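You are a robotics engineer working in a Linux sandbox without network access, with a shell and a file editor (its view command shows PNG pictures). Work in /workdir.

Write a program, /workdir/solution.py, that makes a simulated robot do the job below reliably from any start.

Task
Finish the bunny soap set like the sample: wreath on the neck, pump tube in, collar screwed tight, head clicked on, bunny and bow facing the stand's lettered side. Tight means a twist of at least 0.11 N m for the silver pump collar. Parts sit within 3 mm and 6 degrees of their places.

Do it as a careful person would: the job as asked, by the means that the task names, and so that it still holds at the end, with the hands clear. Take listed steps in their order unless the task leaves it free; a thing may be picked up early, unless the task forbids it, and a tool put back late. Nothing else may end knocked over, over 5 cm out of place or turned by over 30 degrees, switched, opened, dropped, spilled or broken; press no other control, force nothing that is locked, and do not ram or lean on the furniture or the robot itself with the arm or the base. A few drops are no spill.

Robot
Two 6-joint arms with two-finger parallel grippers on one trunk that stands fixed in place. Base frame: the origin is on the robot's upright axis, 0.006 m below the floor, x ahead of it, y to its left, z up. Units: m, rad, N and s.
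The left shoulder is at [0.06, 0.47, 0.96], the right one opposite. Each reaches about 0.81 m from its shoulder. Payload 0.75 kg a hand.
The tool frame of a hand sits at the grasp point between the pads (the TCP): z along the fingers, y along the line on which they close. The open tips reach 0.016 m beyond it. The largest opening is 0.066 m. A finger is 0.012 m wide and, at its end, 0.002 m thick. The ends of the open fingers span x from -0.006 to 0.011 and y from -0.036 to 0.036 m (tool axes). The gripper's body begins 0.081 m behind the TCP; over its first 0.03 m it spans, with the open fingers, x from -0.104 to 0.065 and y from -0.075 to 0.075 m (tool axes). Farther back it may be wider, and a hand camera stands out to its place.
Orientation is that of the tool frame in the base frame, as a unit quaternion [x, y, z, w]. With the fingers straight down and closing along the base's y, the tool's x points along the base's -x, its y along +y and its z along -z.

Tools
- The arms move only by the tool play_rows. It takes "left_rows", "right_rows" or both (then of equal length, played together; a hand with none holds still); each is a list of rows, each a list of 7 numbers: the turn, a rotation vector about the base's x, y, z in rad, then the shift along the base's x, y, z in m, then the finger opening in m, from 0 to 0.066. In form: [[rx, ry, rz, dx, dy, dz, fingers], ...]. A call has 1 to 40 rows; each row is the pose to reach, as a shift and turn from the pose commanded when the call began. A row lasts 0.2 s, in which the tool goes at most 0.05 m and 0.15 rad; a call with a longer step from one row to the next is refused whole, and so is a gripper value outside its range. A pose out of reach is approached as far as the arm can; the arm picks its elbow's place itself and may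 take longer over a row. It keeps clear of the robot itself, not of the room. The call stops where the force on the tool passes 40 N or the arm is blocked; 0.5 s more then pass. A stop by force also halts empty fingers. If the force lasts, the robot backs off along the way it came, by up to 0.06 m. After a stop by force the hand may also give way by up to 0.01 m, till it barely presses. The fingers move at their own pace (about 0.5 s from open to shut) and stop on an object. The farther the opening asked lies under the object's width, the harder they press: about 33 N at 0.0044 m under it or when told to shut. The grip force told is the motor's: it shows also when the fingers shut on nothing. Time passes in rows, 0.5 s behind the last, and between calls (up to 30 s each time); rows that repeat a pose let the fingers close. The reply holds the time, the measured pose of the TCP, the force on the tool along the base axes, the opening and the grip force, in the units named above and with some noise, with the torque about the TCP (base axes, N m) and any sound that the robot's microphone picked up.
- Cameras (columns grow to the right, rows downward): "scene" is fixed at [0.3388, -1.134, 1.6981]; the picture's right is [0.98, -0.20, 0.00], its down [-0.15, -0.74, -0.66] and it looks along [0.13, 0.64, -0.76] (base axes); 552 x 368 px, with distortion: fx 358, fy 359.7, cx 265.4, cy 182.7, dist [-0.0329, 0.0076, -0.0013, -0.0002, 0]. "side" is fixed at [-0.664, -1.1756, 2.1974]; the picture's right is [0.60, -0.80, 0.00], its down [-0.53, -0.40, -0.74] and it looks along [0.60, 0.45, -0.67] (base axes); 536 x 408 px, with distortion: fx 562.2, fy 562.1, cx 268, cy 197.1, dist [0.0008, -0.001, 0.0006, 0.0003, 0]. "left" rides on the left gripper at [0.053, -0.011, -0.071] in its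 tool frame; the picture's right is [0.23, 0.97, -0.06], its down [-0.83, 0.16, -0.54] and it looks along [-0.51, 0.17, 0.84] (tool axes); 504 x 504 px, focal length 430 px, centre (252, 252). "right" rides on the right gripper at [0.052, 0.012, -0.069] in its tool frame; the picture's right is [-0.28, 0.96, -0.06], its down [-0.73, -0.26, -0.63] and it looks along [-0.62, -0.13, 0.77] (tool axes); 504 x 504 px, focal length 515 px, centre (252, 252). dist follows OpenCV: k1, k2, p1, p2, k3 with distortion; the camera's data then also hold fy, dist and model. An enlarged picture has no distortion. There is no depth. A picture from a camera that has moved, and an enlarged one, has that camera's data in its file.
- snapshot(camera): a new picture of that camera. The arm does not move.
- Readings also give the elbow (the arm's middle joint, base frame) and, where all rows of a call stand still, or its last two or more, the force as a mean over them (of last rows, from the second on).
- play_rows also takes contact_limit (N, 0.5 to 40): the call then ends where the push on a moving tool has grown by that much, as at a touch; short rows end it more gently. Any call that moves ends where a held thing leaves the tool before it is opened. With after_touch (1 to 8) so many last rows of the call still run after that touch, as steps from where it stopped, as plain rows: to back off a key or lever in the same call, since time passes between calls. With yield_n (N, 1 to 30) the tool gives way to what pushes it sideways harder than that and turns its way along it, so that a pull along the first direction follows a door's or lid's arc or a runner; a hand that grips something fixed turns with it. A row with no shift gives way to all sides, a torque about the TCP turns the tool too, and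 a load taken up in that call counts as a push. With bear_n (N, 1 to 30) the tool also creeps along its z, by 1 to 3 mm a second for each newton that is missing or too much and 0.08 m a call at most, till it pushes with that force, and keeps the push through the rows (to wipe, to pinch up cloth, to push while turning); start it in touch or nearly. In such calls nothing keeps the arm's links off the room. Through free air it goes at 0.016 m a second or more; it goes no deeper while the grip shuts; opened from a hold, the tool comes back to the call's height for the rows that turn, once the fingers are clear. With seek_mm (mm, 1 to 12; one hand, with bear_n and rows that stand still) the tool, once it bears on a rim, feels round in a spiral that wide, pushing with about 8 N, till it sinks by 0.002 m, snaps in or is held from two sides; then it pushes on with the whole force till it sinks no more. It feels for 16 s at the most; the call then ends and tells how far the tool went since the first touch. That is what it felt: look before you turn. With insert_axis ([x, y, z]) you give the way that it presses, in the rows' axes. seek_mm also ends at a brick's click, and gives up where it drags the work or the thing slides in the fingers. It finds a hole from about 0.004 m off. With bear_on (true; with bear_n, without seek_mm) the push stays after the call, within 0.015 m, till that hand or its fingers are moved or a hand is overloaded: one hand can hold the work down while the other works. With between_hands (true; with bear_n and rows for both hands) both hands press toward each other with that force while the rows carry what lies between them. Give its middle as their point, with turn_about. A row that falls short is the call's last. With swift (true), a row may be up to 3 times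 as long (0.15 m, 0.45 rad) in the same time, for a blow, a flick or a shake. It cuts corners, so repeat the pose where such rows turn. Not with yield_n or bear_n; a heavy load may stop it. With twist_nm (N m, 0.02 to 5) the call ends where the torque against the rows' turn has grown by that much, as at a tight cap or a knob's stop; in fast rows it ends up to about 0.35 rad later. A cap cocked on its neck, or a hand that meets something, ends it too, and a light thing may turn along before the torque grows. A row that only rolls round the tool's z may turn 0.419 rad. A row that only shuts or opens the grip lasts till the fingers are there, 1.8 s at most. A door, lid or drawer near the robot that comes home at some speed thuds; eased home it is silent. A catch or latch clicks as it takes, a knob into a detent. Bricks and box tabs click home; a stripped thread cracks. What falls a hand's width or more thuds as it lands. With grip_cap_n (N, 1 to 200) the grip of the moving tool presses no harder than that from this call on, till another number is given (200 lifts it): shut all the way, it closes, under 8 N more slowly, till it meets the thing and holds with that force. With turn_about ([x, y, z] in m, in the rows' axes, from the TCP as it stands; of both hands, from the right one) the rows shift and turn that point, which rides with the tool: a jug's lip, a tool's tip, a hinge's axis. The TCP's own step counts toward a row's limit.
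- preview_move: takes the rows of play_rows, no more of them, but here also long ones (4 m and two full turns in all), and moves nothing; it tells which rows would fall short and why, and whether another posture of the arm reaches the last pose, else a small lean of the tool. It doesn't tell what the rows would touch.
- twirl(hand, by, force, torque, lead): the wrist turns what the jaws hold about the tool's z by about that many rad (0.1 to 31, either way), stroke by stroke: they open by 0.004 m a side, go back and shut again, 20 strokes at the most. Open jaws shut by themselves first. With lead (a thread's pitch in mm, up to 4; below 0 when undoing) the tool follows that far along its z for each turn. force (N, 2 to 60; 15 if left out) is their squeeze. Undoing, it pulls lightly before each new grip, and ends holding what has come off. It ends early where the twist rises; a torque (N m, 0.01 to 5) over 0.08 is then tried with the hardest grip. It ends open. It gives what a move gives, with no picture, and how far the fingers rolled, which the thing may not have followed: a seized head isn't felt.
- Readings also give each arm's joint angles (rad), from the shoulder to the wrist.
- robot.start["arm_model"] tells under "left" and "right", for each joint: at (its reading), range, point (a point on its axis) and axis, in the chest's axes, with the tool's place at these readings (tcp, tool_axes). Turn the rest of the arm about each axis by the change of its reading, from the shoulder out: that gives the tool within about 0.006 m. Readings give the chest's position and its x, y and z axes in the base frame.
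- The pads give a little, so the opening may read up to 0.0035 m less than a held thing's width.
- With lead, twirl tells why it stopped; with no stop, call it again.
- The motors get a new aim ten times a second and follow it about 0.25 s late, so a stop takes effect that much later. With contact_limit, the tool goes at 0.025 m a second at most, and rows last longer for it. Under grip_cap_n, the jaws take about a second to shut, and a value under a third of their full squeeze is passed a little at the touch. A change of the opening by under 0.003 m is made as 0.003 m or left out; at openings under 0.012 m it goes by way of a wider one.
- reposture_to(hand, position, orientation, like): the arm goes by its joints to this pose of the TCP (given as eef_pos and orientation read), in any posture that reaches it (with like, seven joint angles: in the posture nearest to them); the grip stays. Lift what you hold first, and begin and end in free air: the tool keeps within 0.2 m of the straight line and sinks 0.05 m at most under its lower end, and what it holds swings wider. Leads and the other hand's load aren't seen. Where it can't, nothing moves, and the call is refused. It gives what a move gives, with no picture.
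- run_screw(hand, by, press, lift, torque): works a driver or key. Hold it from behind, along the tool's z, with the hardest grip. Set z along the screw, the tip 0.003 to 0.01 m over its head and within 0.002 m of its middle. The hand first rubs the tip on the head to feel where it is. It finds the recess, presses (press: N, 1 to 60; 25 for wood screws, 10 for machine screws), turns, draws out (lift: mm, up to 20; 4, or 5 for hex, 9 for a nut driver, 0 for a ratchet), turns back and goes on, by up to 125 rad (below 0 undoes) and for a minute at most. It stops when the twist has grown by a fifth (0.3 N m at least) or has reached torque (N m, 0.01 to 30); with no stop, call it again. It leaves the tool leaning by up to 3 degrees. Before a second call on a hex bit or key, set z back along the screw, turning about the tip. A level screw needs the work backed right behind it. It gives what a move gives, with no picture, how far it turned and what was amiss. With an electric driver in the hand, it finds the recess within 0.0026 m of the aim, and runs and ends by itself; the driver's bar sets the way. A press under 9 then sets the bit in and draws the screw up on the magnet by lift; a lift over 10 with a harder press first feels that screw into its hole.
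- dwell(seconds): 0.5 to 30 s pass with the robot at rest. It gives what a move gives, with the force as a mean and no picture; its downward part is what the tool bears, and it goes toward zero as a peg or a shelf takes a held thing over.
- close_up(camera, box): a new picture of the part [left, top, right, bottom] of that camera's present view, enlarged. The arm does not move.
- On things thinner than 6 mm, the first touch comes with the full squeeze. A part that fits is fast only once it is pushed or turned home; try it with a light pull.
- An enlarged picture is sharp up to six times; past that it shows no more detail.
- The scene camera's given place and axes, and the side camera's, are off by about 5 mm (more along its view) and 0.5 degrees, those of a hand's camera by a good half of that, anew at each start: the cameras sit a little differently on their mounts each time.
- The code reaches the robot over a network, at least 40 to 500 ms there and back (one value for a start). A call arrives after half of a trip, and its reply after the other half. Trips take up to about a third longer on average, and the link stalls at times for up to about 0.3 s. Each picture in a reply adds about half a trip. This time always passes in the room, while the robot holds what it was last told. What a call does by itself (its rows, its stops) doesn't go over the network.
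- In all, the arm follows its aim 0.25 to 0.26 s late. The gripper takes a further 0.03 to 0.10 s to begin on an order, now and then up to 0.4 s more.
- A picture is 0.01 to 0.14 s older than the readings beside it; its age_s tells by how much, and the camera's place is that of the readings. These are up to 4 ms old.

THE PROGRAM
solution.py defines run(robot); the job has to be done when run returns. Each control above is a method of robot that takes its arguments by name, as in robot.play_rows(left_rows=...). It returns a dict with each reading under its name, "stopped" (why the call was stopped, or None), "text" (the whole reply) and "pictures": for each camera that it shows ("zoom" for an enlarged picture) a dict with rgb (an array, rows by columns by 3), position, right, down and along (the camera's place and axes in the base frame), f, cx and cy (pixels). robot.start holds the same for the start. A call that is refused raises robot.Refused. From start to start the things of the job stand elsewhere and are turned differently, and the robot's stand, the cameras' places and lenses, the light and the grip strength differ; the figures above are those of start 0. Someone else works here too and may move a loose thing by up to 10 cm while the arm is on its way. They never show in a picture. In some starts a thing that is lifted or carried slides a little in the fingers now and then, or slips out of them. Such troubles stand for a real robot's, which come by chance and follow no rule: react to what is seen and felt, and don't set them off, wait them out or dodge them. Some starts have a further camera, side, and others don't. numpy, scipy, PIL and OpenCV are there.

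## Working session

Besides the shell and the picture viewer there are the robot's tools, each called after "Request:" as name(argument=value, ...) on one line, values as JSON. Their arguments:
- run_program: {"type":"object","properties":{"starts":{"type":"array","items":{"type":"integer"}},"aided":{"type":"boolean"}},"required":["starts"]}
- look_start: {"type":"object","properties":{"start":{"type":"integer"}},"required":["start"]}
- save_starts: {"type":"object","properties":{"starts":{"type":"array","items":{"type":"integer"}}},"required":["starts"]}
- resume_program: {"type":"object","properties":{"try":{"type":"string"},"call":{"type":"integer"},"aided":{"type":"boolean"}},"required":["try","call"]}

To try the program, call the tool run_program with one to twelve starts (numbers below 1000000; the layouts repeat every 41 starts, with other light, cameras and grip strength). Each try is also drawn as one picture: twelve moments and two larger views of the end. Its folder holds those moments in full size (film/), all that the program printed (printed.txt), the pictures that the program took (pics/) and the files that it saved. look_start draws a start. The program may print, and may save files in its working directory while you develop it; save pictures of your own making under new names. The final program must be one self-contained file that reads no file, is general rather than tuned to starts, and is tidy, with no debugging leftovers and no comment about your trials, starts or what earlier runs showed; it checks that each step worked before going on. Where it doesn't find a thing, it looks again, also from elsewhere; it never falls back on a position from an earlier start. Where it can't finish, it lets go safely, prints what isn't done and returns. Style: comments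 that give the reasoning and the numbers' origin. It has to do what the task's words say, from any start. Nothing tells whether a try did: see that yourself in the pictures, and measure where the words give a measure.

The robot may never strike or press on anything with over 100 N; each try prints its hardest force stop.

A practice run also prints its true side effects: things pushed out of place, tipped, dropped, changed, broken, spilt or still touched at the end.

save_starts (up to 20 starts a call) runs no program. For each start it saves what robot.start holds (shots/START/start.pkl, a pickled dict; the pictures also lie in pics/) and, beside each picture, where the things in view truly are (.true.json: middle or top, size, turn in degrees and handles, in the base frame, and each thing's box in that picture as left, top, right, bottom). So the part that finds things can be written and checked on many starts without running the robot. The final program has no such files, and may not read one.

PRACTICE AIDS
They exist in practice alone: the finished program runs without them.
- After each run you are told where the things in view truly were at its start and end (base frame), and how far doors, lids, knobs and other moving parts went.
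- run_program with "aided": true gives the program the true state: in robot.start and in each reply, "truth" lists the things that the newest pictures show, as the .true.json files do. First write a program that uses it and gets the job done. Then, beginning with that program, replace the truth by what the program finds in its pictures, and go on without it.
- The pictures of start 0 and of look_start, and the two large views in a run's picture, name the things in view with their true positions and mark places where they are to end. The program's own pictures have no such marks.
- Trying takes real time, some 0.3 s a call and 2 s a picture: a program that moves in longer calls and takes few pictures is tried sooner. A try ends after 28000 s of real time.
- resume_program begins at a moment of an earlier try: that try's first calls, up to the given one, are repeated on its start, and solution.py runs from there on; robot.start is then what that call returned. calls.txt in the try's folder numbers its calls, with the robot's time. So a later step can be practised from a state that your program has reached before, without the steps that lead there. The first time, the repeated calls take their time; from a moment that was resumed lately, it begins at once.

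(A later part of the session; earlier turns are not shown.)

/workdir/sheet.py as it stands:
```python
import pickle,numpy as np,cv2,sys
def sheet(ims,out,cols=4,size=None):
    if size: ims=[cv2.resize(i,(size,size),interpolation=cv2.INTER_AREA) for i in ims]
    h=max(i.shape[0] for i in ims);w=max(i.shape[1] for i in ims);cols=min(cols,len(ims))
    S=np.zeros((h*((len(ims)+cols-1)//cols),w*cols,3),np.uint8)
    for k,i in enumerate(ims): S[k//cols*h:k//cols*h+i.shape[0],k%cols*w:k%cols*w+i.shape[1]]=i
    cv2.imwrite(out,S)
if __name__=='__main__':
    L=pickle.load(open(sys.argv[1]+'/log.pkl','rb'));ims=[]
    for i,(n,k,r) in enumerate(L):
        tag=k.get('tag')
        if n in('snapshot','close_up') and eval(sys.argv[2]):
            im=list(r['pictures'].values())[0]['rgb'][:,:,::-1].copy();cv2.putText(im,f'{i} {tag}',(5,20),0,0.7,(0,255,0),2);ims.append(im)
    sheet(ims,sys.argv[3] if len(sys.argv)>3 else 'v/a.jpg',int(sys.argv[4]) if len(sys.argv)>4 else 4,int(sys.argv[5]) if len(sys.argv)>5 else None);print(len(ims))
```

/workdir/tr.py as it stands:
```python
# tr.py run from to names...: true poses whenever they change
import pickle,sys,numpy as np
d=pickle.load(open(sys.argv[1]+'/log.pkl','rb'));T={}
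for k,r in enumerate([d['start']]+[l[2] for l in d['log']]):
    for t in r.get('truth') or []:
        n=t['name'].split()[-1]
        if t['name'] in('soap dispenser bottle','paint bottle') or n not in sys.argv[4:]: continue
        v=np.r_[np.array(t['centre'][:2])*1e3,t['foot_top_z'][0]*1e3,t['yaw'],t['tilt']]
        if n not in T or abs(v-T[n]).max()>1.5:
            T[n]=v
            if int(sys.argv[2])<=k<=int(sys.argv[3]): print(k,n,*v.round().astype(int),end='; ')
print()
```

```bash
cd /workdir; cat src/g_plan.py
```

```text
# ----------------------------------------------------------------------------------------------
# Choosing grasps, places and viewpoints
# ----------------------------------------------------------------------------------------------

HEADINGS = np.arange(24) * 15 * DEG
PITCHES = np.arange(-4, 6) * 12 * DEG  # the hand leans toward its camera (+) or away from it
ALL_ROUND = range(24)
HARD = 200  # the grip_cap_n that lifts the cap

# Height of the fingers' ends and of what they pass on the way down (nominal mm), squeeze (N), and the
# width between the pads for each of the HEADINGS at which loops and spout are out of the way.
Grip = namedtuple('Grip', 'tips top force widths')
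GRIPS = {
    'wreath': Grip(1, 12, 8, dict.fromkeys(ALL_ROUND, 58.4)),
    'tube': Grip(5, 37, 12, dict.fromkeys(ALL_ROUND, 14.8)),
    'collar': Grip(5, 16, 15, dict.fromkeys(ALL_ROUND, 33.3)),
    'bow': Grip(2, 14, 8, {6: 23, 18: 23, 0: 29.3, 12: 29.3}),
    'head': Grip(5, 18, 15, dict.fromkeys((23, 0, 1, 11, 12, 13), 22)),
    'soap': Grip(10, 20, 6, {0: 35.4, 12: 35.4, 6: 50, 18: 50}),
    'bottle': Grip(116.5, NECK_TOP, 30, dict.fromkeys(ALL_ROUND, 25.2)),
    'fallen bottle': Grip(18, 58, HARD, {0: 55}),
}
STOPOVER = 3  # the cost of setting a part down on its way
LEEWAY = 3.5 * MM  # between an open finger and the part
OPEN_HAND = hand_points(WIDEST)

# Heights over its place (nominal mm) at which a part is about to meet a rim, 5 mm before it does,
# and how well it has to be centred there (mm).
GATES = {'wreath': [(27, .4)], 'tube': [(122, 1.5), (36, .5)], 'collar': [(49, 1.5), (13, .4)],
         'bow': [(38, 1.5), (16, .4)], 'head': [(11, .3)], 'soap': [(12, .4)], 'bottle': [(11, .4)]}

# Where a part is to go: on what, at which pose (a function, as the belief keeps improving), and
# by which of the HEADINGS it may be turned from that.
Target = namedtuple('Target', 'onto at turns')
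Move = namedtuple('Move', 'cost side heading pitch turn')


def leaning(heading, pitch):
    return about_z(heading) @ about_y(-pitch) @ DOWN


def beyond_reach(places, side):
    """How far places lie beyond where that arm works at ease with its fingers straight down."""
    return np.maximum(norm((places - SHOULDER[side])[:, :2], axis=1) - .53, 0)


def likeliest(places, doubt):
    """Eight places that lie well apart, those of least doubt first."""
    places = places[np.argsort(doubt)]
    for _ in range(8):
        if len(places):
            yield places[0]
            places = places[norm(places - places[0], axis=1) > .025]


class Planner:
    """Rates the ways to do a step. A cost of 1 is about as bad as a hand that leans by 30 degrees."""

    def __init__(self, belief, eyes, arms):
        self.belief, self.eyes, self.arms = belief, eyes, arms
        self.failed = []  # (part, Move) that did not work out
        self.field = None  # the hull of where the things stood at first; a stray part may lie among the supplies
        self.handle = 'bottle'  # the topmost part that is fast on the bottle

    def grip(self, name):
        if name == 'bow' and self.belief.parent['head']:
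            return GRIPS[name]._replace(top=39)  # the fingers pass the head too
        if name != 'bottle' or self.handle == 'bottle':
            return GRIPS[name]
        grip, height = GRIPS[self.handle], SEATS[self.handle][1][2]
        return grip._replace(tips=grip.tips + height, top=max(grip.top + height, 163), force=HARD)

    def width(self, name, heading):
        return self.grip(name).widths[heading] * self.belief.mm

    def opening(self, name, heading=0):
        return min(self.width(name, heading) + 2 * LEEWAY, WIDEST)

    def lift(self, name):
        """How high over its place a part is taken before and after it is carried."""
        return .028 if name in BOTTLES else max(GATES[name][0][0] * self.belief.mm + .01, self.gate(name) + .02)

    def gate(self, name):
        """How far over their grasp the fingers are 5 mm clear of the part."""
        return (self.grip(name).top - self.grip(name).tips) * self.belief.mm + 5 * MM

    def grasp(self, name, heading, pitch):
        """The tool's pose in the part's axes: the middle of the pads' ends on the part's axis."""
        G = leaning(HEADINGS[heading], PITCHES[pitch]) @ pose(-np.array([3.2, 0, 14]) * MM)
        lowest = moved(G, np.array(finger(1, 0, 16)) * MM)[:, 2].min()
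        middle = -3.1 if name == 'bow' and heading in (0, 12) else 0  # between ring and knot
        return pose(np.array([0, middle, self.grip(name).tips]) * self.belief.mm - UP * lowest) @ G

    def side_hold(self, place, heading):
        """Round the belly. Any lower, and the camera would sweep the table; any higher or steeper,
        and the bracket would be in the way of the hand that screws."""
        return pose(place) @ self.belief.up(BELLY_GRIP) @ leaning(heading, 80 * DEG) @ pose((-.0032, 0, -.012))

    def strain(self, obstacles, poses, points, bent=1):
        """The cost of working between these poses: of little room, and of joints near their ends."""
        qs = [self.arms[obstacles.side].reaches(T, bent=bent) for T in poses]
        if any(q is None for q in qs) or np.ptp(qs, axis=0).max() > 1.5:
            return np.inf
        gaps = np.min([obstacles.gaps(T, q, points) for T, q in zip(poses, qs)], 0)
        angles = np.array(qs) * [1, 1, 1, 1, bent, 1]
        near_end = np.maximum(1 - np.minimum(angles - LOWEST, HIGHEST - angles).min(0) / .25, 0)
        near_end[2] += max(1.05 - angles[:, 2].min(), 0) * 2  # a nearly straight elbow moves in jerks
        return np.sum(8 * np.exp(-gaps / (4 * MM))) + np.sum(near_end ** 2) if gaps.min() > -MM else np.inf

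    def costs(self, name, T, turns=(0,), hand=hand_points):
        """Of each turn, arm, heading and pitch, with the part at the pose T and turned so."""
        costs, known = np.full((len(turns), 2, len(HEADINGS), len(PITCHES)), np.inf), {}
        for k, side in enumerate(SIGN):
            obstacles = Obstacles(self.belief, side, self.belief.family(name), alone=True)
            for (n, turn), (heading, width) in itertools.product(enumerate(turns), self.grip(name).widths.items()):
                alike = side, (turn + heading) % len(HEADINGS), width
                if alike not in known:
                    points = hand(self.opening(name, heading))
                    tools = [T @ about_z(HEADINGS[turn]) @ self.grasp(name, heading, pitch)
                             for pitch in range(len(PITCHES))]
                    known[alike] = [self.strain(obstacles, [A, raised(A, self.lift(name))], points) for A in tools]
                costs[n, k, heading] = known[alike]
        return costs

    def costs_held(self, name, T, turns, held):
        """The same for a part that a hand holds already, as it truly lies in the fingers."""
        costs = np.full((len(turns), 2, len(HEADINGS), len(PITCHES)), np.inf)
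        obstacles = Obstacles(self.belief, held.side, alone=True)
        points = hand_points(self.opening(name, held.heading))
        tools = [T @ about_z(HEADINGS[turn]) @ self.belief.between(name, held.side) for turn in turns]
        costs[:, list(SIGN).index(held.side), held.heading, held.pitch] = [
            self.strain(obstacles, [A, raised(A, self.lift(name))], points) for A in tools]
        return costs

    def blindness(self, name):
        """The cost, by arm and pitch, of what lies under the fingers being out of the picture."""
        under = UP * (self.gate(name) + (.003 if name == 'bottle' else .012))
        points = TIPS + np.array([under @ about_y(-pitch)[:3, :3] for pitch in PITCHES])
        pixels = [self.eyes.frame(side, 0).pixels(moved(inv(self.belief.mount(side)), points)) for side in SIGN]
        return np.maximum(20 - np.min(pixels, -1), 0) / 30

    def detours(self, name, target):
        """The cost of a leaning hand going the long way round its load, since the wrist can't roll on."""
        def rolls(T, turn):
            return wrap(np.array([yaw_of(T) + HEADINGS[turn] + HEADINGS - self.arms[side].heading(T[:3, 3])
                                  for side in SIGN]))

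        far = [abs(rolls(target.at(), turn) - rolls(self.belief.where(name), 0)) > np.pi for turn in target.turns]
        return np.multiply.outer(far, 4 * abs(PITCHES))

    def carry(self, name, here, there, turns):
        """The best Move from the costs where the part is to the costs of the turns where it goes."""
        widths = np.array([self.grip(name).widths.get(heading, np.inf) for heading in ALL_ROUND])
        own = (PITCHES / (30 * DEG)) ** 2 + 2 * (widths > widths.min())[:, None]
        if name == 'bow':  # leaning toward the front, the fingers would crush the loops
            own[np.outer(np.sin(HEADINGS), PITCHES) > .01] = np.inf
        total = here + own + self.blindness(name)[:, None] + there
        for move in [move for part, move in self.failed if part == name]:
            total[:, list(SIGN).index(move.side), move.heading, move.pitch] += 3
        turn, side, heading, pitch = np.unravel_index(total.argmin(), total.shape)
        return Move(total.min(), list(SIGN)[side], heading, pitch, turns[turn])

    def on_table(self, place, yaw=0., turns=(0,)):
        return Target(None, lambda: pose((*place[:2], self.belief.table), (0, 0, yaw)), turns)

    def spots(self, name):
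        """Free places on the table for a part, and the room that it has at each."""
        belief = self.belief
        grid = np.mgrid[.2:.6:.01, -.4:.4:.01].reshape(2, -1).T
        places = np.c_[grid, np.full(len(grid), belief.table)]
        places = places[outside(self.field, places) < -.01]
        obstacles = Obstacles(belief, 'left', belief.family(name))
        room = np.min([obstacles.distances(places + UP * height).min(0) for height in (.003, .04)], 0)
        room -= BULK[name][name == 'bottle'][3] * belief.mm
        return places[room > .005], room[room > .005]

    def choose(self, name, target, held=None):
        """The next Move toward a target, and where it ends: at the target, or on the table for the
        other hand or another grasp to take over. `held` is the Move with which a hand holds it."""
        belief = self.belief
        there = self.costs(name, target.at(), target.turns)
        if held:
            here = np.zeros_like(there[0])
            direct = self.costs_held(name, target.at(), target.turns, held) + STOPOVER * self.failed.count((name, held))
        else:
            here = self.costs(name, belief.where(name))[0]
            direct = there + self.detours(name, target)
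        move = self.carry(name, here, direct, target.turns)
        best = move.cost, move, target
        if move.cost > here.min() + there.min() + STOPOVER and name != 'tube':  # the tube doesn't stand by itself
            best = min([best, *self.stopovers(name, here, there, target.turns, held)], key=lambda option: option[0])
        if best[0] == np.inf:
            raise NoWay(f'no way to take the {name} to its place')
        return best[1:]

    def stopovers(self, name, here, there, turns, held):
        """The likeliest places for setting a part down on its way, as (cost, first Move, Target)."""
        belief = self.belief
        places, room = self.spots(name)
        sides = [list(SIGN)[costs.min((1, 2)).argmin()] for costs in (here, there.min(0))]
        far = [beyond_reach(places, side) for side in sides]
        doubt = sum(far) / .04 + 4 * np.exp(-room / .012) + norm(places - belief.where(name)[:3, 3], axis=1)
        obstacles = Obstacles(belief, 'left', belief.family(name))
        for place in likeliest(places, doubt):
            spot = self.costs(name, pose(place), ALL_ROUND)
            down = self.costs_held(name, pose(place), ALL_ROUND, held) if held else spot
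            for turn in ALL_ROUND:
                target = self.on_table(place, turns=(turn,))
                gap = obstacles.distances(moved(pose(place, UP * HEADINGS[turn]), bulk_points(name) * belief.mm)).min()
                first = self.carry(name, here, down[[turn]], target.turns)
                second = self.carry(name, spot[turn], there, turns)
                if gap > 4 * MM:
                    yield STOPOVER + first.cost + second.cost + 8 * np.exp(-gap / (4 * MM)), first, target

    def cost(self, name, target):
        try:
            return self.choose(name, target)[0].cost
        except NoWay:
            return np.inf

    def clearing(self, name, target, movable):
        """If the hands can hardly get at a part, or not at all at its place: which of the movable
        things should make way, and a Target for it."""
        belief, place = self.belief, self.belief.where(name)[:3, 3]

        def cost_with(other, T, goal):
            state = belief.save()
            belief.put(other, None, lambda: T)
            cost = self.cost(name, goal)
            belief.restore(state)
            return cost + STOPOVER * (3 if other == 'bottle' else 1)  # each move may break it

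        now, end = self.cost(name, target), target.at()
        if now < np.inf and self.costs(name, belief.where(name)).min() < STOPOVER:
            return None
        for other in sorted(movable, key=lambda other: norm(belief.where(other)[:3, 3] - place))[:3]:
            if cost_with(other, pose(UP * 2), target._replace(at=end.copy)) < now:  # if it were gone
                places, room = self.spots(other)
                way, *away = (norm(places - p, axis=1) for p in (belief.where(other)[:3, 3], place, end[:3, 3]))
                for spot in likeliest(places, np.exp(-room / .012) + 3 * np.exp(-np.min(away, 0) / .04) + way):
                    aside = self.on_table(spot, yaw_of(belief.where(other)))
                    if cost_with(other, aside.at(), target) + self.cost(other, aside) < now:
                        return other, aside
        return None

    def upright(self):
        """A Target at which the fallen bottle stands again, with room for the hand to draw back."""
        name, (places, room) = 'fallen bottle', self.spots('bottle')
        standing = inv(pose(LYING[:3, 3] * self.belief.mm, LYING[:3, :3]))
        doubt = np.exp(-room / .015) + 5 * np.min([beyond_reach(places, side) for side in SIGN], 0)
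        poses = [pose(place, UP * yaw) @ standing for place in likeliest(places, doubt) for yaw in HEADINGS]
        there = np.vstack([self.costs(name, T) + self.costs(name, T @ pose((.03, 0, .065))) for T in poses])
        here = np.minimum(self.costs(name, self.belief.where(name)), 5 * STOPOVER)  # or else after a stopover
        return Target(None, self.carry(name, here, there, poses).turn.copy, (0,))

    def twist(self, angle):
        """The Move that turns the bow farthest toward an angle, under the spout. Its turn is in rad."""
        def hand(opening):  # points so close that the spout can't pass between them
            edges = np.array([finger(side, opening, z) for side in (-1, 1) for z in range(-36, 0, 4)]) * MM
            return np.vstack([hand_points(opening), np.linspace(edges[:, :2], edges[:, 2:], 14).reshape(-1, 3)])

        T, turns = self.belief.where('bow'), np.linspace(0, angle, int(abs(angle) / (12 * DEG)) + 2)
        level = [pose(T[:3, 3], UP * (yaw_of(T) + turn)) for turn in turns[1:]]
        costs = np.vstack([self.costs('bow', S, hand=hand) for S in [T] + level])
        left = 6 * abs(angle - turns)[:, None, None, None]
        return self.carry('bow', 0, (np.maximum.accumulate(costs) + left)[1:], turns[1:])

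    def overhead(self, obstacles, place, roll):
        """The cost of working on the bottle at a place from straight above, the wrist rolled so."""
        T = pose(place) @ leaning(self.arms[obstacles.side].heading(place) - roll, 0)
        return self.strain(obstacles, [self.belief.up(z) @ T for z in (136, 205)], OPEN_HAND)

    def presser(self, usual):
        """The side and the wrist's roll for pressing the head: the usual ones, unless they are hard."""
        belief, place = self.belief, self.belief.where('bottle')[:3, 3]
        costs = {(side, roll): self.overhead(Obstacles(belief, side, belief.family('bottle'), alone=True), place, roll)
                 for side in SIGN for roll in (0, -1.6, 1.6)}
        return min(costs, key=lambda way: costs[way] + 2 * (way != (usual, 0)))

    def bench(self, side):
        """Where the bottle should stand for this hand to work on it from straight above while the
        other holds it, and from which heading that one comes. The place is None if it can stay."""
        belief = self.belief
        ignore = belief.family('bottle') + ['tube', 'collar']  # these will be on the bottle by then
        above, beside = (Obstacles(belief, s, ignore, alone=True) for s in (side, OTHER[side]))

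        def rated(place):
            cost = max(self.overhead(above, place, roll) for roll in (-2.4, -.8, .8, 2.4))
            headings = self.arms[OTHER[side]].heading(place) + np.arange(-5, 6) * .14
            if cost == np.inf:
                return cost, None
            holds = [self.side_hold(place, heading) for heading in headings]
            costs = [self.strain(beside, [T @ pose(-UP * d) for d in (0, .035, .07)], OPEN_HAND, -1) for T in holds]
            costs += abs(headings - headings.mean())
            return cost + costs.min(), headings[costs.argmin()]

        best = (*rated(belief.where('bottle')[:3, 3]), None)
        if best[0] > 4 and belief.parent['tube'] != 'bottle':
            for place, room in zip(*self.spots('bottle')):
                extra = 4 + 8 * np.exp(-room / (5 * MM))
                if extra < best[0]:
                    cost, heading = rated(place)
                    best = min(best, (cost + extra, heading, place), key=lambda option: option[0])
        if best[0] == np.inf:
            raise NoWay('no place where both hands can get at the bottle')
        return best[2], best[1]

    def viewpoints(self, point, ignore, slant, azimuth=None, distance=.17):
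        """(Arm, pose) from which a free hand's camera sees a point between its open fingers, the
        best first: looking `slant` away from straight down and, if given, toward `azimuth`."""
        options = []
        for arm in [arm for arm in self.arms.values() if not arm.load]:
            eye = self.belief.mount(arm.side)[:3, 3]
            ray = unit(TIPS - eye)
            obstacles = Obstacles(self.belief, arm.side, alone=not self.arms[OTHER[arm.side]].load)
            for heading, pitch, farther in itertools.product(HEADINGS, PITCHES, (1, 1.4, 2)):
                T = pose(point) @ leaning(heading, pitch) @ pose(-eye - ray * distance * farther)
                q, along = arm.reaches(T, bent=1), T[:3, :3] @ ray
                if q is not None:
                    toward = np.arctan2(along[1], along[0]) if azimuth is None else azimuth
                    cost = 4 * norm(along - leaning(toward, slant)[:3, 2]) + farther + .15 * norm(q - arm.q)
                    options.append((cost, arm, obstacles, T, q, moved(T, eye)))
        things = Obstacles(self.belief, 'left', ignore)
        for _, arm, obstacles, T, q, eye in sorted(options, key=lambda option: option[0]):
            sight = np.linspace(point, eye, 25)
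            past_hand = obstacles.other.query(sight)[0]  # the other hand may be at work right by the point
            if (things.distances(sight[4:]).min() > .012 and past_hand.min() > min(.035, .6 * past_hand[0])
                    and obstacles.gaps(T, q, OPEN_HAND).min() > .025 and moved(T, TIPS)[2] > self.belief.table + .04):
                yield arm, T
```

```bash
cd /workdir; grep -n "> grasp\|> place\|> release\|^[0-9]* !\|head on" runs/056_start205/dev.txt | cut -c1-170; cat runs/056_start205/printed.txt | head -30; python3 tr.py runs/056_start205 470 597 head | cut -c1-150; cat fits.py
```

```text
82:62 > grasp (left wreath left/h15/p12/t315/c2.7)
105:77 > place (left wreath bottle 21)
131:91 > release (left bottle)
172:111 > grasp (left bottle left/h165/p-12/t60/c0.2)
206:129 > place (left bottle [390.  70.] 4)
227:138 > release (left None)
238:141 > grasp (left tube left/h330/p12/t255/c5.5)
270:162 > place (left tube bottle 17)
340:201 > release (left bottle)
354:204 > grasp (left collar left/h210/p12/t315/c4.1)
381:222 > place (left collar bottle 21)
422:237 > release (left bottle)
442:247 ! r [ 248.1   13.9 1119.8] F 1 0 3 T 0.03 o 65.5 0 {'hand': 'right', 'position': [0.24786905575246482, 0.013227696501042135, 1.1226921944635184], 'orientation': [
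545:293 ! l [383.8  77.2 890.5] F 2 0 4 T -0.22 o 29.7 33 {'twist_nm': 0.1} {'stopped': 'stopped in row 17 (left hand): the torque grew by the amount asked; the commanded
579:312 ! r [ 179.1 -165.3  984.8] F 0 0 -4 T -0.04 o 66.1 0 {'hand': 'right', 'position': [0.179658460655952, -0.16222029632265475, 0.996502298754836], 'orientation': [-
644:343 > grasp (right bow right/h270/p0/t30/c0.1)
668:358 > place (right bow [ 360. -150.] 2)
684:367 > release (right None)
690:370 > grasp (right bow right/h270/p24/t0/c10.9)
719:390 > place (right bow bottle 0)
765:412 > release (right bottle)
830:438 > grasp (right head right/h15/p0/t120/c0.0)
855:454 > place (right head [370. -90.] 8)
872:463 > release (right None)
878:466 > grasp (left head left/h180/p24/t0/c1.4)
943:503 > grasp (left head left/h195/p48/t0/c4.5)
970:520 > place (left head bottle 0)
1150:595 > release (left bottle)
1151:596 ! l [368.8  76.3 935.1] F 1 1 1 T -0.11 o 26.9 0  {'heard': 'thud, thud'}
1622:880 FAILED head on ('bottle', 0.382, 0.073, 0.765, 166.0, 0) ('head', 0.264, 0.234, -0.002, 166.0, 90)
head on: the head is not to be seen where it should be
head on: the head is not to be seen where it should be
head on: not found: head
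head on: not found: head
head on: not found: head
Not done: head on, head clicked, soap on the stand, bottle on the stand, all parts in their places
471 head 378 -159 765 113 0; 519 head 378 -155 789 114 1; 521 head 368 75 950 165 2; 522 head 369 77 948 166 1; 530 head 371 78 934 166 0; 531 head 37
import pickle,sys,cv2,numpy as np
from sheet import sheet
ims=[]
for n,name,sc,jpg,a,b in pickle.load(open(sys.argv[1]+'/fits.pkl','rb')):
    sc=sc or 0
    if eval(sys.argv[2]):
        im=cv2.imdecode(jpg,1);k=504/len(im);im=cv2.resize(im,(504,504))
        for P,c in((a,(255,128,0)),(b,(0,0,255))):
            for q in (P if P is not None else []): cv2.circle(im,tuple(np.clip(q*16*k,-1e5,1e5).astype(int)),20,c,-1,cv2.LINE_AA,4)
        cv2.putText(im,f'{n} {name} {sc:.2f}',(5,495),0,.9,(0,255,0),2);ims.append(im)
print(len(ims));sheet(ims[-24:],'v/a.jpg',int(sys.argv[3]) if len(sys.argv)>3 else 5,int(sys.argv[4]) if len(sys.argv)>4 else 300)
```

```bash
cd /workdir; python3 tr.py runs/056_start205 500 597 head | tr ';' '\n' | cut -c1-60 | paste -sd';' ; python3 tr.py runs/056_start205 500 597 bottle tube; python3 fits.py runs/056_start205 "name=='head' and 509<=n<=556" 5 300; sed -n '872,943p' runs/056_start205/dev.txt | cut -c1-150 | grep -v "^[0-9]* \. "
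```

```text
519 head 378 -155 789 114 1; 521 head 368 75 950 165 2; 522 head 369 77 948 166 1; 530 head 371 78 934 166 0; 531 head 371 77 922 166 0; 536 head 367 75 925 169 4; 537 head 367 75 928 171 6; 540 head 365 75 929 171 6; 542 head 368 71 923 173 9; 543 head 365 73 917 173 9; 544 head 364 73 911 172 9; 546 head 367 72 910 173 11; 552 head 367 71 928 173 11; 553 head 367 74 925 166 0; 558 head 368 75 931 162 5; 559 head 367 77 932 161 7; 564 head 364 78 920 157 10; 565 head 365 77 916 156 11; 566 head 365 77 910 157 11; 568 head 365 76 905 157 18; 569 head 364 76 903 157 21; 574 head 363 75 922 157 20; 575 head 365 79 917 166 21; 581 head 363 78 918 165 21; 583 head 361 79 918 165 21; 584 head 361 79 916 165 21; 586 head 361 80 910 165 21; 587 head 363 79 905 164 22; 589 head 362 79 905 166 21; 590 head 363 78 903 166 23; 591 head 363 79 902 165 25; 596 head 300 228 4 63 84; 597 head 264 234 -2 166 90; 
546 tube 383 73 777 91 1; 
22
463 > release (right None)
466 fit head 0.74 chi 0 0.4d 0.4mm
466 fit head 0.74 chi 0 0.4d 0.4mm
466 < choose (head bottle None) = (left/h180/p24/t0/c1.4 bottle)
466 > grasp (left head left/h180/p24/t0/c1.4)
473 fit head 0.01 chi 1 0.0d 0.7mm
473 fit head 0.06 chi 3 0.0d 8.3mm
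473 > recover (the head is not to be seen where it should be)
479 < view ([363.4 -76.9 773.2] (sample stand bottle fallen bottle holder tube wreath soap bow collar head) 0.3491) = right
483 fit sample 0.76 chi 1 0.2d 0.4mm
483 fit stand 0.83 chi 1 0.1d 0.9mm
483 fit other 0.63 chi 1 0.4d 0.4mm
483 fit holder 0.76 chi 0 0.2d 0.1mm
483 fit tube 0.64 chi 0 0.2d 0.1mm
483 fit wreath 0.62 chi 0 0.2d 0.1mm
483 fit soap 0.90 chi 1 0.1d 0.5mm
483 fit bow 0.68 chi 1 0.2d 0.2mm
483 fit collar 0.72 chi 0 0.2d 0.1mm
483 seek head True [ 388.6 -172.4  764.9] 113
483 < choose (head bottle) = (left/h195/p48/t0/c4.5 bottle)
488 < view ([387.6  71.8 844.4] (bottle wreath tube collar bow) 1.222 4.459) = left
489 fit bottle 0.51 chi 1 0.2d 0.6mm
489 fit wreath 0.26 chi 1 0.8d 0.1mm
489 fit tube 0.45 chi 1 0.2d 0.4mm
489 fit collar 0.55 chi 1 0.3d 0.3mm
489 fit bow 0.58 chi 1 0.7d 0.2mm
489 fit bottle 0.51 chi 1 0.4d 1.6mm
489 fit wreath 0.26 chi 2 0.8d 0.7mm
489 fit tube 0.44 chi 4 0.5d 1.2mm
489 fit collar 0.53 chi 1 0.3d 0.3mm
489 fit bow 0.58 chi 1 0.9d 0.3mm
490 < bunny (<<run_path>.Picture object at 0x7f2999036cd0>) = 9.949e-05
490 < choose (head bottle None) = (left/h195/p48/t0/c4.5 bottle)
495 < view ([ 469.1 -211.4  859. ] (sample tube) 0.4363) = right
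496 fit sample 0.71 chi 0 0.1d 0.4mm
496 fit sample 0.71 chi 0 0.1d 0.4mm
498 < view ([423.8 -36.7 774.4] (soap tube) 0.4363) = right
499 fit soap 0.87 chi 0 0.1d 0.2mm
499 fit soap 0.87 chi 0 0.2d 0.2mm
502 < view ([ 383.3 -160.   773.3] (head tube) 0.4363) = right
503 fit head 0.77 chi 0 0.1d 0.5mm
503 fit head 0.78 chi 0 0.1d 0.5mm
503 > grasp (left head left/h195/p48/t0/c4.5)
```

View /workdir/v/a.jpg

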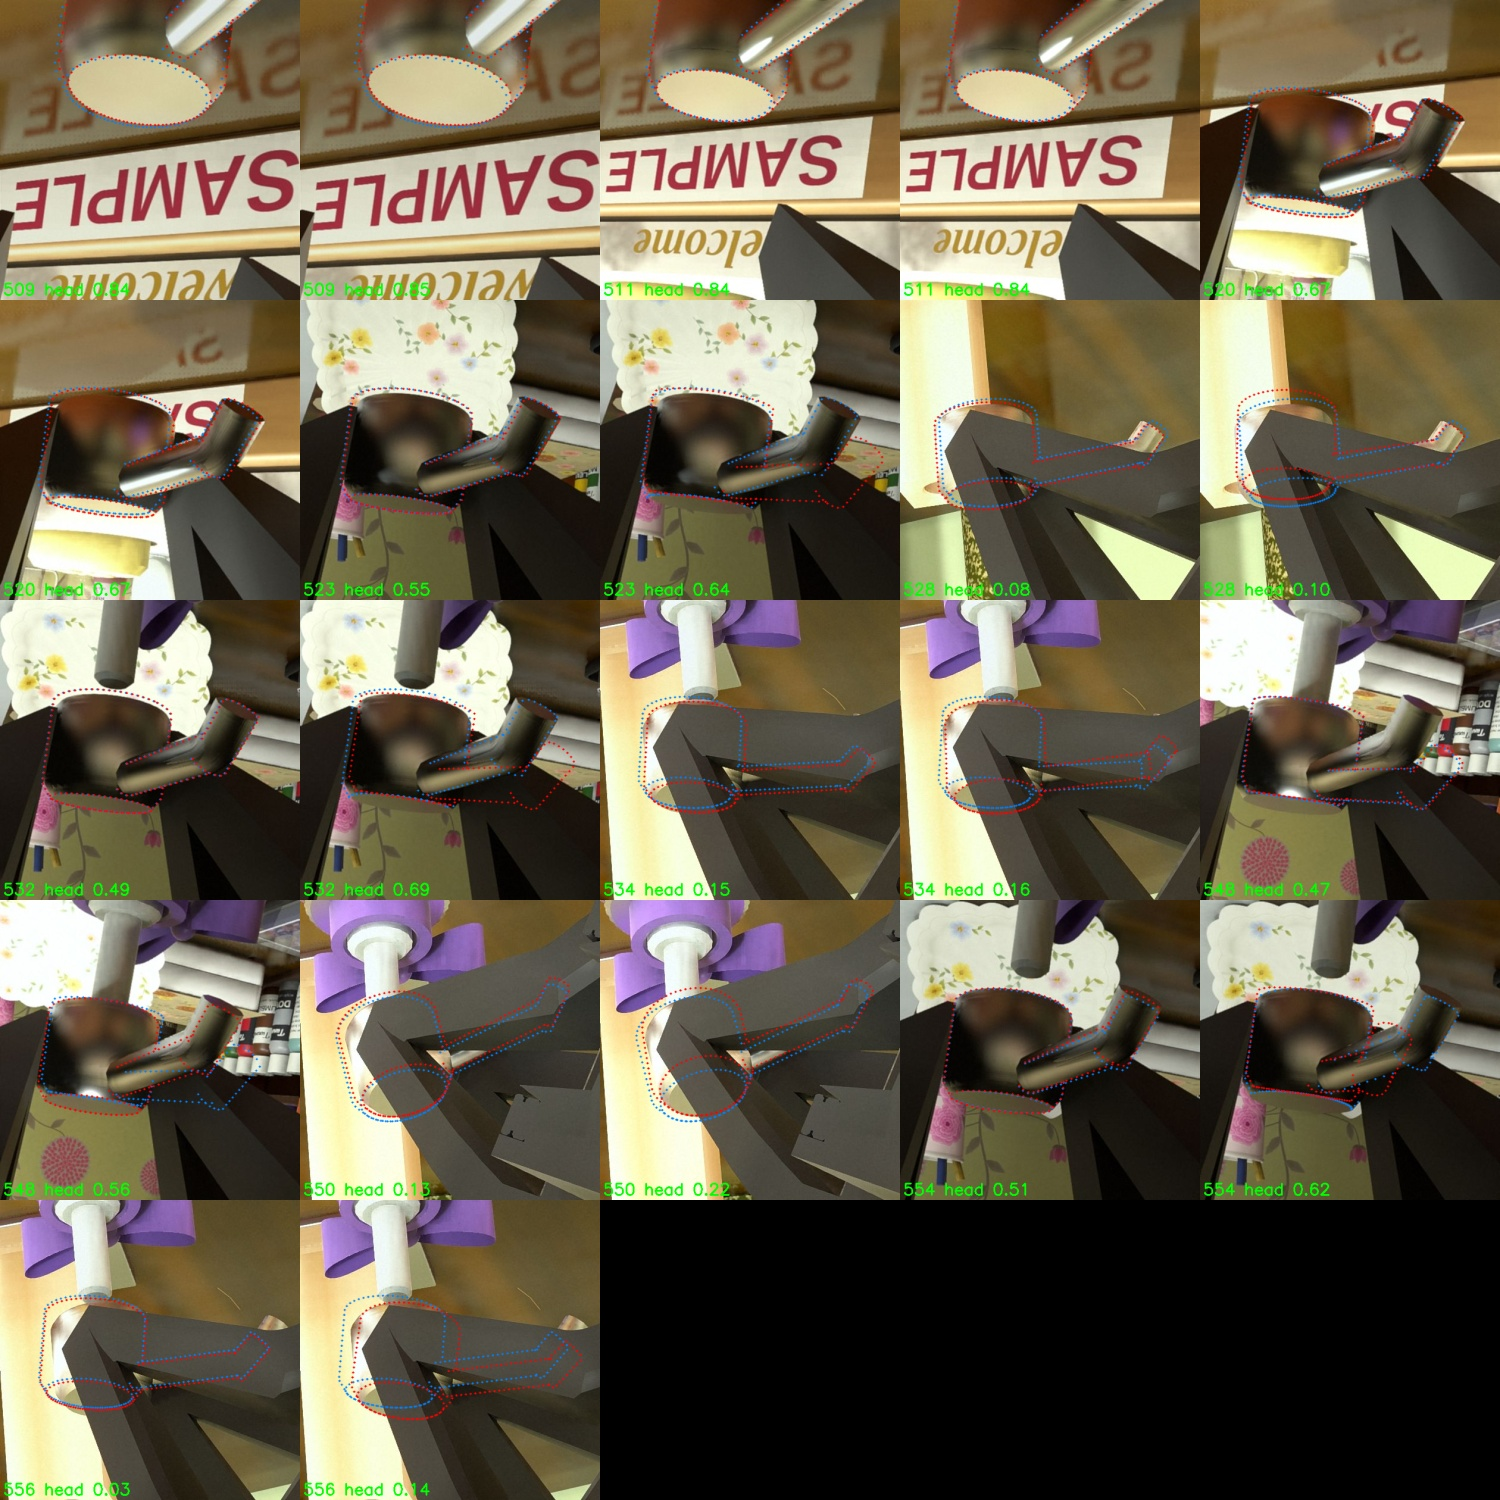

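```bash
cd /workdir; cat src/e_vision.py
```

```text
# ----------------------------------------------------------------------------------------------
# Matching a shape's outline to the edges in a picture
# ----------------------------------------------------------------------------------------------

class Picture:
    """A hand camera's picture. `free` is 1 where the hand's own fingers are not. What is derived
    from it is large, and kept only for the pictures used last."""

    def __init__(self, rgb, f, centre, posture, free):
        self.rgb, self.f, self.centre, self.posture, self.free = rgb, f, np.array(centre), posture, free

    def reduced(self, factor):
        """A smaller copy, in steps of a half octave."""
        steps = np.clip(np.round(-2 * np.log2(factor)), 0, 7)
        return self.resized(round(len(self.rgb) * 2 ** (-steps / 2))) if steps else self

    @lru_cache(6)
    def resized(self, side):
        rgb, free = (cv2.resize(a, (side, side), interpolation=cv2.INTER_AREA) for a in (self.rgb, self.free * 255))
        k = side / len(self.rgb)
        return Picture(rgb, self.f * k, self.centre * k, self.posture, free // 253)

    def pixels(self, points):
        return points[..., :2] / np.maximum(points[..., 2:], .004) * self.f + self.centre - .5

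    def shows(self, pixels):
        x, y = np.clip(np.round(pixels).astype(int), 0, len(self.free) - 1).T
        return (self.free[y, x] > 0) & (pixels > 2).all(1) & (pixels < len(self.free) - 3).all(1)

    @property
    @lru_cache(5)
    def smooth(self):
        return cv2.GaussianBlur(np.float32(self.rgb), (0, 0), .8)

    @property
    @lru_cache(5)
    def edges(self):
        return edge_field(self.smooth) * self.free[..., None]

    def slide(self, pixels, normals, weights, reach, due):
        """The agreement of an outline with the edges, for each shift of up to `reach` pixels. If
        less than the `due` weight is in view, the rest counts as not agreeing."""
        field = np.pad(np.dstack([self.edges, self.free]), ((2 * reach,) * 2,) * 2 + ((0, 0),))
        windows = np.lib.stride_tricks.sliding_window_view(field, (2 * reach + 1,) * 2, (0, 1))
        corner = np.round(pixels).astype(int) + reach
        near = np.flatnonzero(((corner >= 0) & (corner < len(windows))).all(1))
        wanted = np.float32(np.c_[doubled(normals), np.ones(len(pixels))] * weights[:, None])
        sums = sum(np.einsum('nc,ncij->cij', wanted[k], windows[corner[k, 1], corner[k, 0]])
                   for k in np.array_split(near, 1 + reach ** 2 // 500))  # in batches, to save memory
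        return (sums[0] + sums[1]) / np.maximum(sums[2], max(.7 * sums[2].max(), due))

    def agreement(self, pixels, normals, weights):
        """About 0.9 where the whole outline lies on sharp edges, 0 on chance ones; and the weight in view."""
        agreed = np.sum(sample(self.edges, pixels[None])[0] * doubled(normals), 1)
        weights = weights * self.shows(pixels)
        return agreed @ weights / max(weights.sum(), 1e-6), weights.sum()

    def agreements(self, points, shifts, normals, weights):
        """The same for many shifted copies of an outline, given in the camera's axes."""
        x, y, z = (np.add.outer(a, b, dtype=np.float32) for a, b in zip(shifts.T, points.T))
        k, (cx, cy) = np.float32(self.f) / z, np.float32(self.centre - .5)
        found = cv2.remap(self.edges, x * k + cx, y * k + cy, cv2.INTER_LINEAR).reshape(len(shifts), -1)
        return found @ np.float32(doubled(normals) * weights[:, None]).ravel() / weights.sum()

    def offsets(self, pixels, normals, reach):
        """How far along each normal the likeliest edge lies, and whether there is one."""
        steps = np.arange(-2.5 * reach - 2, 2.5 * reach + 2.01, .5)
        lines = pixels[:, None] + normals[:, None] * steps[:, None]
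        beside = 1.5 * normals[:, None, ::-1] * [1, -1]
        colours = sum(sample(self.smooth, lines + k * beside, cv2.INTER_CUBIC) for k in (-1, 0, 1)) / 3
        rise = norm(colours[:, 2:] - colours[:, :-2], axis=2)
        a, b, c = rise[:, :-2], rise[:, 1:-1], rise[:, 2:]
        peak = (b > a) & (b >= c) & (b > 2.5)  # grey levels a pixel: just over the grain
        offset = steps[2:-2] + peak * .25 * (c - a) / np.maximum(2 * b - a - c, 1e-6)
        likely = peak * np.minimum(b, 20) * np.exp(-.5 * (offset / reach) ** 2)
        return offset[np.arange(len(pixels)), likely.argmax(1)], likely.max(1) > 0


def sample(image, pixels, method=cv2.INTER_LINEAR):
    return cv2.remap(image, np.float32(pixels), None, method, borderMode=cv2.BORDER_REPLICATE)


def doubled(normals):
    """Directions with their angle doubled, so that dark-to-light and light-to-dark count alike."""
    x, y = normals.T
    return np.c_[x * x - y * y, 2 * x * y]


def edge_field(image):
    """Thinned colour edges as doubled directions. Their strength levels off from 6 grey levels a
    pixel on: white on white has to count nearly as much as white on the dark table."""
    field = np.zeros((*image.shape[:2], 2), np.float32)
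    for colour in np.moveaxis(image, 2, 0):
        gx, gy = cv2.Sobel(colour, -1, 1, 0, scale=1 / 8), cv2.Sobel(colour, -1, 0, 1, scale=1 / 8)
        field += np.dstack([gx * gx - gy * gy, 2 * gx * gy])
    power, angle = norm(field, axis=2), np.arctan2(field[..., 1], field[..., 0]) / 2
    grid, across = np.dstack(np.indices(power.shape, np.float32)[::-1]), np.dstack([np.cos(angle), np.sin(angle)])
    ridge = (power >= sample(power, grid + across)) & (power >= sample(power, grid - across))
    return 3 * cv2.GaussianBlur(field * (ridge / (power + 36))[..., None], (0, 0), 1.2)


Fit = namedtuple('Fit', 'score shown change covariance')


class Sighting:
    """A shape as a camera should see it: at pose T in the camera's axes, `mm` metres to its
    millimetre, behind some (shape, pose) blockers. A `change` is a turn, a shift and a growth."""

    def __init__(self, shape, T, mm, blockers=()):
        self.shape, self.T, self.mm, self.blockers = shape, T, mm, blockers

    def outline(self, count, change=np.zeros(7)):
        eye = inv(stepped(self.T, change[:6]))[:3, 3] / self.mm
        points, tangents, weights = self.shape.outline(eye, count)
        seen = ~self.shape.hides(points, eye) & ~self.blocked(points, change)
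        return points[seen], tangents[seen], weights[seen]

    def blocked(self, points, change=np.zeros(7)):
        hidden, points = np.zeros(len(points), bool), moved(stepped(self.T, change[:6]), points * self.mm)
        for shape, T in self.blockers:
            hidden |= shape.hides(moved(inv(T), points) / self.mm, inv(T)[:3, 3] / self.mm)
        return hidden

    def project(self, picture, outline, change=np.zeros(7)):
        """Pixels and normals of the outline, and how the pixels move with a further change."""
        T = stepped(self.T, change[:6])
        arms = outline[0] @ T[:3, :3].T * self.mm * (1 + change[6])
        points, tangents = arms + T[:3, 3], outline[1] @ T[:3, :3].T
        depth = np.maximum(points[:, 2:], .004)
        flat = points[:, :2] / depth
        normals = unit(tangents[:, :2] - flat * tangents[:, 2:])[:, ::-1] * [-1, 1]
        shift = np.dstack([np.tile(np.eye(2), (len(flat), 1, 1)), -flat]) * picture.f / depth[..., None]
        motion = np.dstack([np.cross(arms[:, None], shift), shift, shift @ arms[..., None]])
        return picture.pixels(points), normals, motion

    def guesses(self, picture, outline, C):
        """The changes, out of the covariance C, that lay the outline on most edges."""
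        pixels, normals, motion = self.project(picture, outline)
        shown = picture.shows(pixels)
        shown |= ~shown.any()  # a sliver may have been lost in reducing the picture
        G = motion[shown].mean(0)
        S = G @ C @ G.T + np.eye(2)
        reach = int(min(3.3 * np.sqrt(np.linalg.eigvalsh(S)[1]), 110))
        shifts = np.dstack(np.mgrid[-reach:reach + 1, -reach:reach + 1][::-1])
        unlikely = .006 * np.sum(shifts @ inv(S) * shifts, 2)
        # Sliding covers the shift in the picture. What else can happen to the outline is drawn by lot.
        rest = C - C @ G.T @ inv(S) @ G @ C
        J = np.einsum('ni,nij->nj', normals, motion)[shown]
        count = int(min(12 * np.mean(np.sum(J @ rest * J, 1)), 150))
        draws = np.random.default_rng(0).standard_normal((count, 7)) @ np.linalg.cholesky(rest).T * 1.2
        found, due = [], outline[2][shown].sum()
        for change in [np.zeros(7), *draws]:
            turned = self.outline(180, change) if norm(change[:3]) > .2 else outline
            scores = picture.slide(*self.project(picture, turned, change)[:2], turned[2], reach, due) - unlikely
            change[3:5] += np.linalg.solve(G[:, 3:5], shifts.reshape(-1, 2)[scores.argmax()])
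            found.append((scores.max(), change))
        return [change for _, change in sorted(found, key=lambda f: -f[0])[:3 + count // 15]]

    def refine(self, stages, change, C):
        """Draws the outline onto the nearest edges, in ever finer (picture, reach) stages."""
        drawn = np.inf
        for picture, reach in stages:
            if norm(change[:3] - drawn) > DEG:  # a round body's rim doesn't turn with it
                outline, drawn = self.outline(320, change), change[:3]
                if len(outline[0]) < 8:
                    return Fit(0, 0, change, C)
            pixels, normals, motion = self.project(picture, outline, change)
            offsets, found = picture.offsets(pixels, normals, reach)
            weights = outline[2] * picture.shows(pixels)
            # Neighbours err together: the outline counts as 25 points, each good to half a pixel.
            weights = weights * found / (1 + (2 * offsets / reach) ** 2) ** 1.5 * 100 / max(weights.sum(), 80)
            J = np.einsum('ni,nij->nj', normals, motion)
            after = inv(J.T * weights @ J + inv(C))
            change = change + after @ (J.T @ (weights * offsets) - inv(C) @ change)
        scores = [picture.agreement(*self.project(picture, outline, change)[:2], outline[2])
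                  for picture, _ in stages[2:4]]
        return Fit(*np.mean(scores, 0), change, after)

    def match(self, picture, C):
        """The best Fit; None if too little of the shape is in view. Hiding what doesn't agree
        behind a finger must not pay, so a fit counts by how much of it shows."""
        outline = self.outline(180)
        pixels = self.project(picture, outline)[0]
        shown = picture.shows(pixels)
        if shown.sum() < 14 or self.T[2, 3] < 0:
            return None
        per_mm = picture.f * self.mm / moved(self.T, outline[0][shown].mean(0) * self.mm)[2]
        coarse = np.clip(40 / norm(pixels[shown].std(0)), 1 / per_mm, 2 / per_mm)
        fine = min(1, 5 / per_mm)  # the shapes are not known better than a fifth of a millimetre
        stages = [(picture.reduced(factor), reach) for factor, reach in
                  [(coarse, 2.5), (coarse, 2), (coarse, 1.5), (np.sqrt(coarse * fine), 1.5), (fine, 1.5), (fine, 1.2)]]
        fits = [self.refine(stages, guess, C) for guess in self.guesses(stages[0][0], outline, C)]
        most = max(1, *(fit.shown for fit in fits))
        merits = [fit.score * np.sqrt(fit.shown / most) - .003 * fit.change @ inv(C) @ fit.change for fit in fits]
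        return fits[np.argmax(merits)]


class Eyes:
    """Takes the hand cameras' pictures and feeds what they show to the belief."""

    SIDE = 504  # pixels
    # What one picture can be off by however well it matches: turn, shift, growth.
    FLOOR = np.diag(np.square([.006, .006, .006, .1 * MM, .1 * MM, .15 * MM, .003]))
    FAINT, CLEAR = .35, .48  # agreements over those of chance edges, and of an outline that half fits

    def __init__(self, robot, belief):
        self.robot, self.belief = robot, belief
        self.f = {side: robot.start['pictures'][side]['f'] for side in SIGN}

    def frame(self, side, opening, f=None, centre=(SIDE / 2, SIDE / 2)):
        """An empty picture that knows where the fingers are in it."""
        picture = Picture(None, f or self.f[side], centre, self.belief.postures[side],
                          np.ones((self.SIDE, self.SIDE), np.uint8))
        to_camera = inv(self.belief.mount(side))
        for which in (-1, 1):
            tip, middle, root = (np.array(finger(which, opening, z, .5)) for z in (16.6, -30, -60))
            for corners in [(tip, middle), (middle, root, root + (14, 0, 16))]:  # a bulge near the root
                pixels = picture.pixels(moved(to_camera, np.vstack(corners) * MM))
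                cv2.fillConvexPoly(picture.free, cv2.convexHull(np.int32(np.round(pixels))), 0)
        return picture

    def take(self, side, box=None):
        if box is None:
            shot = self.robot.snapshot(camera=side)['pictures'][side]
        else:
            shot = self.robot.close_up(camera=side, box=box)['pictures']['zoom']
        posture = self.belief.postures[side]
        posture.update(camera_pose(shot) @ inv(self.belief.mounts[side]))  # the arm settles after its reply
        picture = self.frame(side, posture.opening, shot['f'], (shot['cx'], shot['cy']))
        picture.rgb = np.asarray(shot['rgb'])
        return picture

    def mosaic(self, side):
        """The whole view at twice the resolution, from four enlarged quarters."""
        def joined(left, right):  # each has its own exposure
            gain = np.float32(np.median((left[:, -1] + 1.) / (right[:, 0] + 1.), 0) ** .5)
            return np.hstack([left / gain, right * gain]).swapaxes(0, 1)

        half = self.SIDE // 2
        rows = [[self.take(side, [x, y, x + half, y + half]) for x in (0, half)] for y in (0, half)]
        rgb = joined(*[joined(left.rgb, right.rgb) for left, right in rows])
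        free = np.block([[quarter.free for quarter in row] for row in rows])
        first = rows[0][0]
        return Picture(np.ascontiguousarray(rgb + .5, np.uint16), first.f, first.centre, first.posture, free)

    def close_up(self, side, *names, margin=8 * MM):
        """A picture enlarged round what is in view of these things."""
        frame = self.frame(side, self.belief.postures[side].opening)
        corners = []
        for name in names:
            sighting = self.sighting(name, self.belief.camera(frame.posture))
            pixels = sighting.project(frame, sighting.outline(180))[0]
            corners += [pixels[frame.shows(pixels)] + sign * margin * frame.f / norm(sighting.T[:3, 3])
                        for sign in (-1, 1)]
        corners = np.vstack(corners)
        half = int(max(np.ptp(corners, axis=0).max() / 2, self.SIDE / 12)) if len(corners) else self.SIDE
        if half > self.SIDE / 3:
            return self.take(side)
        x, y = np.clip((corners.min(0) + corners.max(0)) / 2, half, self.SIDE - half).astype(int).tolist()
        return self.take(side, [x - half, y - half, x + half, y + half])

    def shape(self, name, whole):
        """The whole of a thing includes all that rides on it."""
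        belief = self.belief
        if not whole or not belief.riders(name):
            return SHAPES[name]
        poses = {part: belief.between(name, part) for part in belief.family(name)}
        return Shape.joined(*[(SHAPES[part], pose(T[:3, 3] / belief.mm, T[:3, :3])) for part, T in poses.items()])

    def sighting(self, name, camera, whole=False):
        belief = self.belief
        own = belief.family(name) if whole else [name]
        seen = {other: inv(camera) @ belief.where(other) for other in belief.parent}
        middles = {other: moved(T, SHAPES[other].middle * belief.mm) for other, T in seen.items()}
        cones = {other: SHAPES[other].radius * belief.mm / norm(middle) for other, middle in middles.items()}
        blockers = [(SHAPES[other], T) for other, T in seen.items() if other not in own
                    and norm(unit(middles[other]) - unit(middles[name])) < cones[other] + cones[name]]
        return Sighting(self.shape(name, whole), seen[name], belief.mm, blockers)

    def learn(self, picture, sighting, predict, least):
        """Matches a sighting; predict() gives its pose and size from the belief. Returns the
        agreement, or 0 if it doesn't fit."""
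        def change():
            T, mm = predict()
            return np.r_[apart(sighting.T, T), mm / sighting.mm - 1]

        slope = self.belief.slope(change)
        stale = picture.posture is not self.belief.postures[picture.posture.side]  # its flex is forgotten
        before = slope @ self.belief.P @ slope.T + self.FLOOR + stale * np.diag(np.r_[spread(0, 0, .6, .6), 0] ** 2)
        fit = sighting.match(picture, before)
        # 40 is far out in a chi-square of 7: the thing has moved, or this is something else.
        if not fit or fit.score < least or fit.change @ inv(before) @ fit.change > 40:
            return 0
        self.belief.correct(slope, before, fit.change, fit.covariance)
        return fit.score

    def measure(self, picture, name, whole=False):
        belief = self.belief
        return self.learn(picture, self.sighting(name, belief.camera(picture.posture), whole),
                          lambda: (inv(belief.camera(picture.posture)) @ belief.where(name), belief.mm), self.FAINT)

    def share(self, picture, name, whole=True):
        """How much of a thing's outline is in view, of what lies over its foot."""
        sighting = self.sighting(name, self.belief.camera(picture.posture), whole)
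        outline = Sighting(sighting.shape, sighting.T, sighting.mm).outline(180)
        seen = picture.shows(sighting.project(picture, outline)[0]) & ~sighting.blocked(outline[0])
        return np.average(seen, weights=outline[2] * (outline[0][:, 2] >= 0))

    def measure_fingers(self, picture):
        """The fingers in their own camera's picture tell how that camera sits on the hand."""
        side, belief = picture.posture.side, self.belief
        whole = Picture(picture.rgb, picture.f, picture.centre, picture.posture, np.ones_like(picture.free))
        sighting = Sighting(finger_shape(picture.posture.opening), inv(belief.mount(side)), MM)
        return self.learn(whole, sighting, lambda: (inv(belief.mount(side)), MM), .4)

    def look(self, side, *names, jolts=(), margin=8 * MM):
        """Measures things in a new picture, and returns the agreement of those that show. A round
        body still fits when its spout has swung aside. So the picture is read again for each jolt (a
        list of loosenings), and such a reading counts if clearly more of the outlines agree."""
        picture, calm, readings = self.close_up(side, *names, margin=margin), self.belief.save(), []
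        for jolt in [[], *jolts]:
            self.belief.restore(calm)
            for loosening in jolt:
                self.belief.loosen(*loosening)
            seen = {name: score for name in names if (score := self.measure(picture, name))}
            merit = sum((score - self.FAINT) * self.share(picture, name, whole=False) for name, score in seen.items())
            readings.append((merit - .03 * np.sqrt(len(names)) * bool(jolt), seen, self.belief.save()))
        _, seen, state = max(readings, key=lambda reading: reading[0])
        self.belief.restore(state)
        return seen

    def bunny(self, picture):
        """How far round the bottle the bunny is from the believed front; None if it doesn't show.
        Its outline is slid round the belly until there is tan just inside and white just outside."""
        sighting = self.sighting('bottle', self.belief.camera(picture.posture))
        rim = np.linspace(BUNNY[:-1], BUNNY[1:], 4)[1:3].reshape(-1, 2)
        outward = np.tile(unit(np.diff(BUNNY, axis=0))[:, ::-1] * [-1, 1], (2, 1))
        angles = np.arange(-180, 180) * DEG
        tans = []
        for around, z in ((rim - .7 * outward).T, (rim + .7 * outward).T):
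            points = on_belly(around + 29 * angles[:, None], z + 0 * angles[:, None])
            pixels = picture.pixels(moved(sighting.T, points * sighting.mm))
            colours = sample(picture.smooth, pixels)
            tans.append((colours[..., 0] - colours[..., 2]) / (colours.sum(2) + 30))
        points, pixels = points.reshape(-1, 3), pixels.reshape(-1, 2)
        facing = np.sum(unit(inv(sighting.T)[:3, 3] / sighting.mm - points) * unit(points * [1, 1, 0]), 1)
        seen = ((facing > .2) & picture.shows(pixels) & ~sighting.blocked(points)).reshape(len(angles), -1)
        scores = np.sum(np.tanh((tans[0] - tans[1]) / .04) * seen, 1) / np.maximum(seen.sum(1), .7 * len(rim))
        if scores.max() < .3:
            return None
        return np.angle(np.maximum(scores - .8 * scores.max(), 0) @ np.exp(1j * angles))
```

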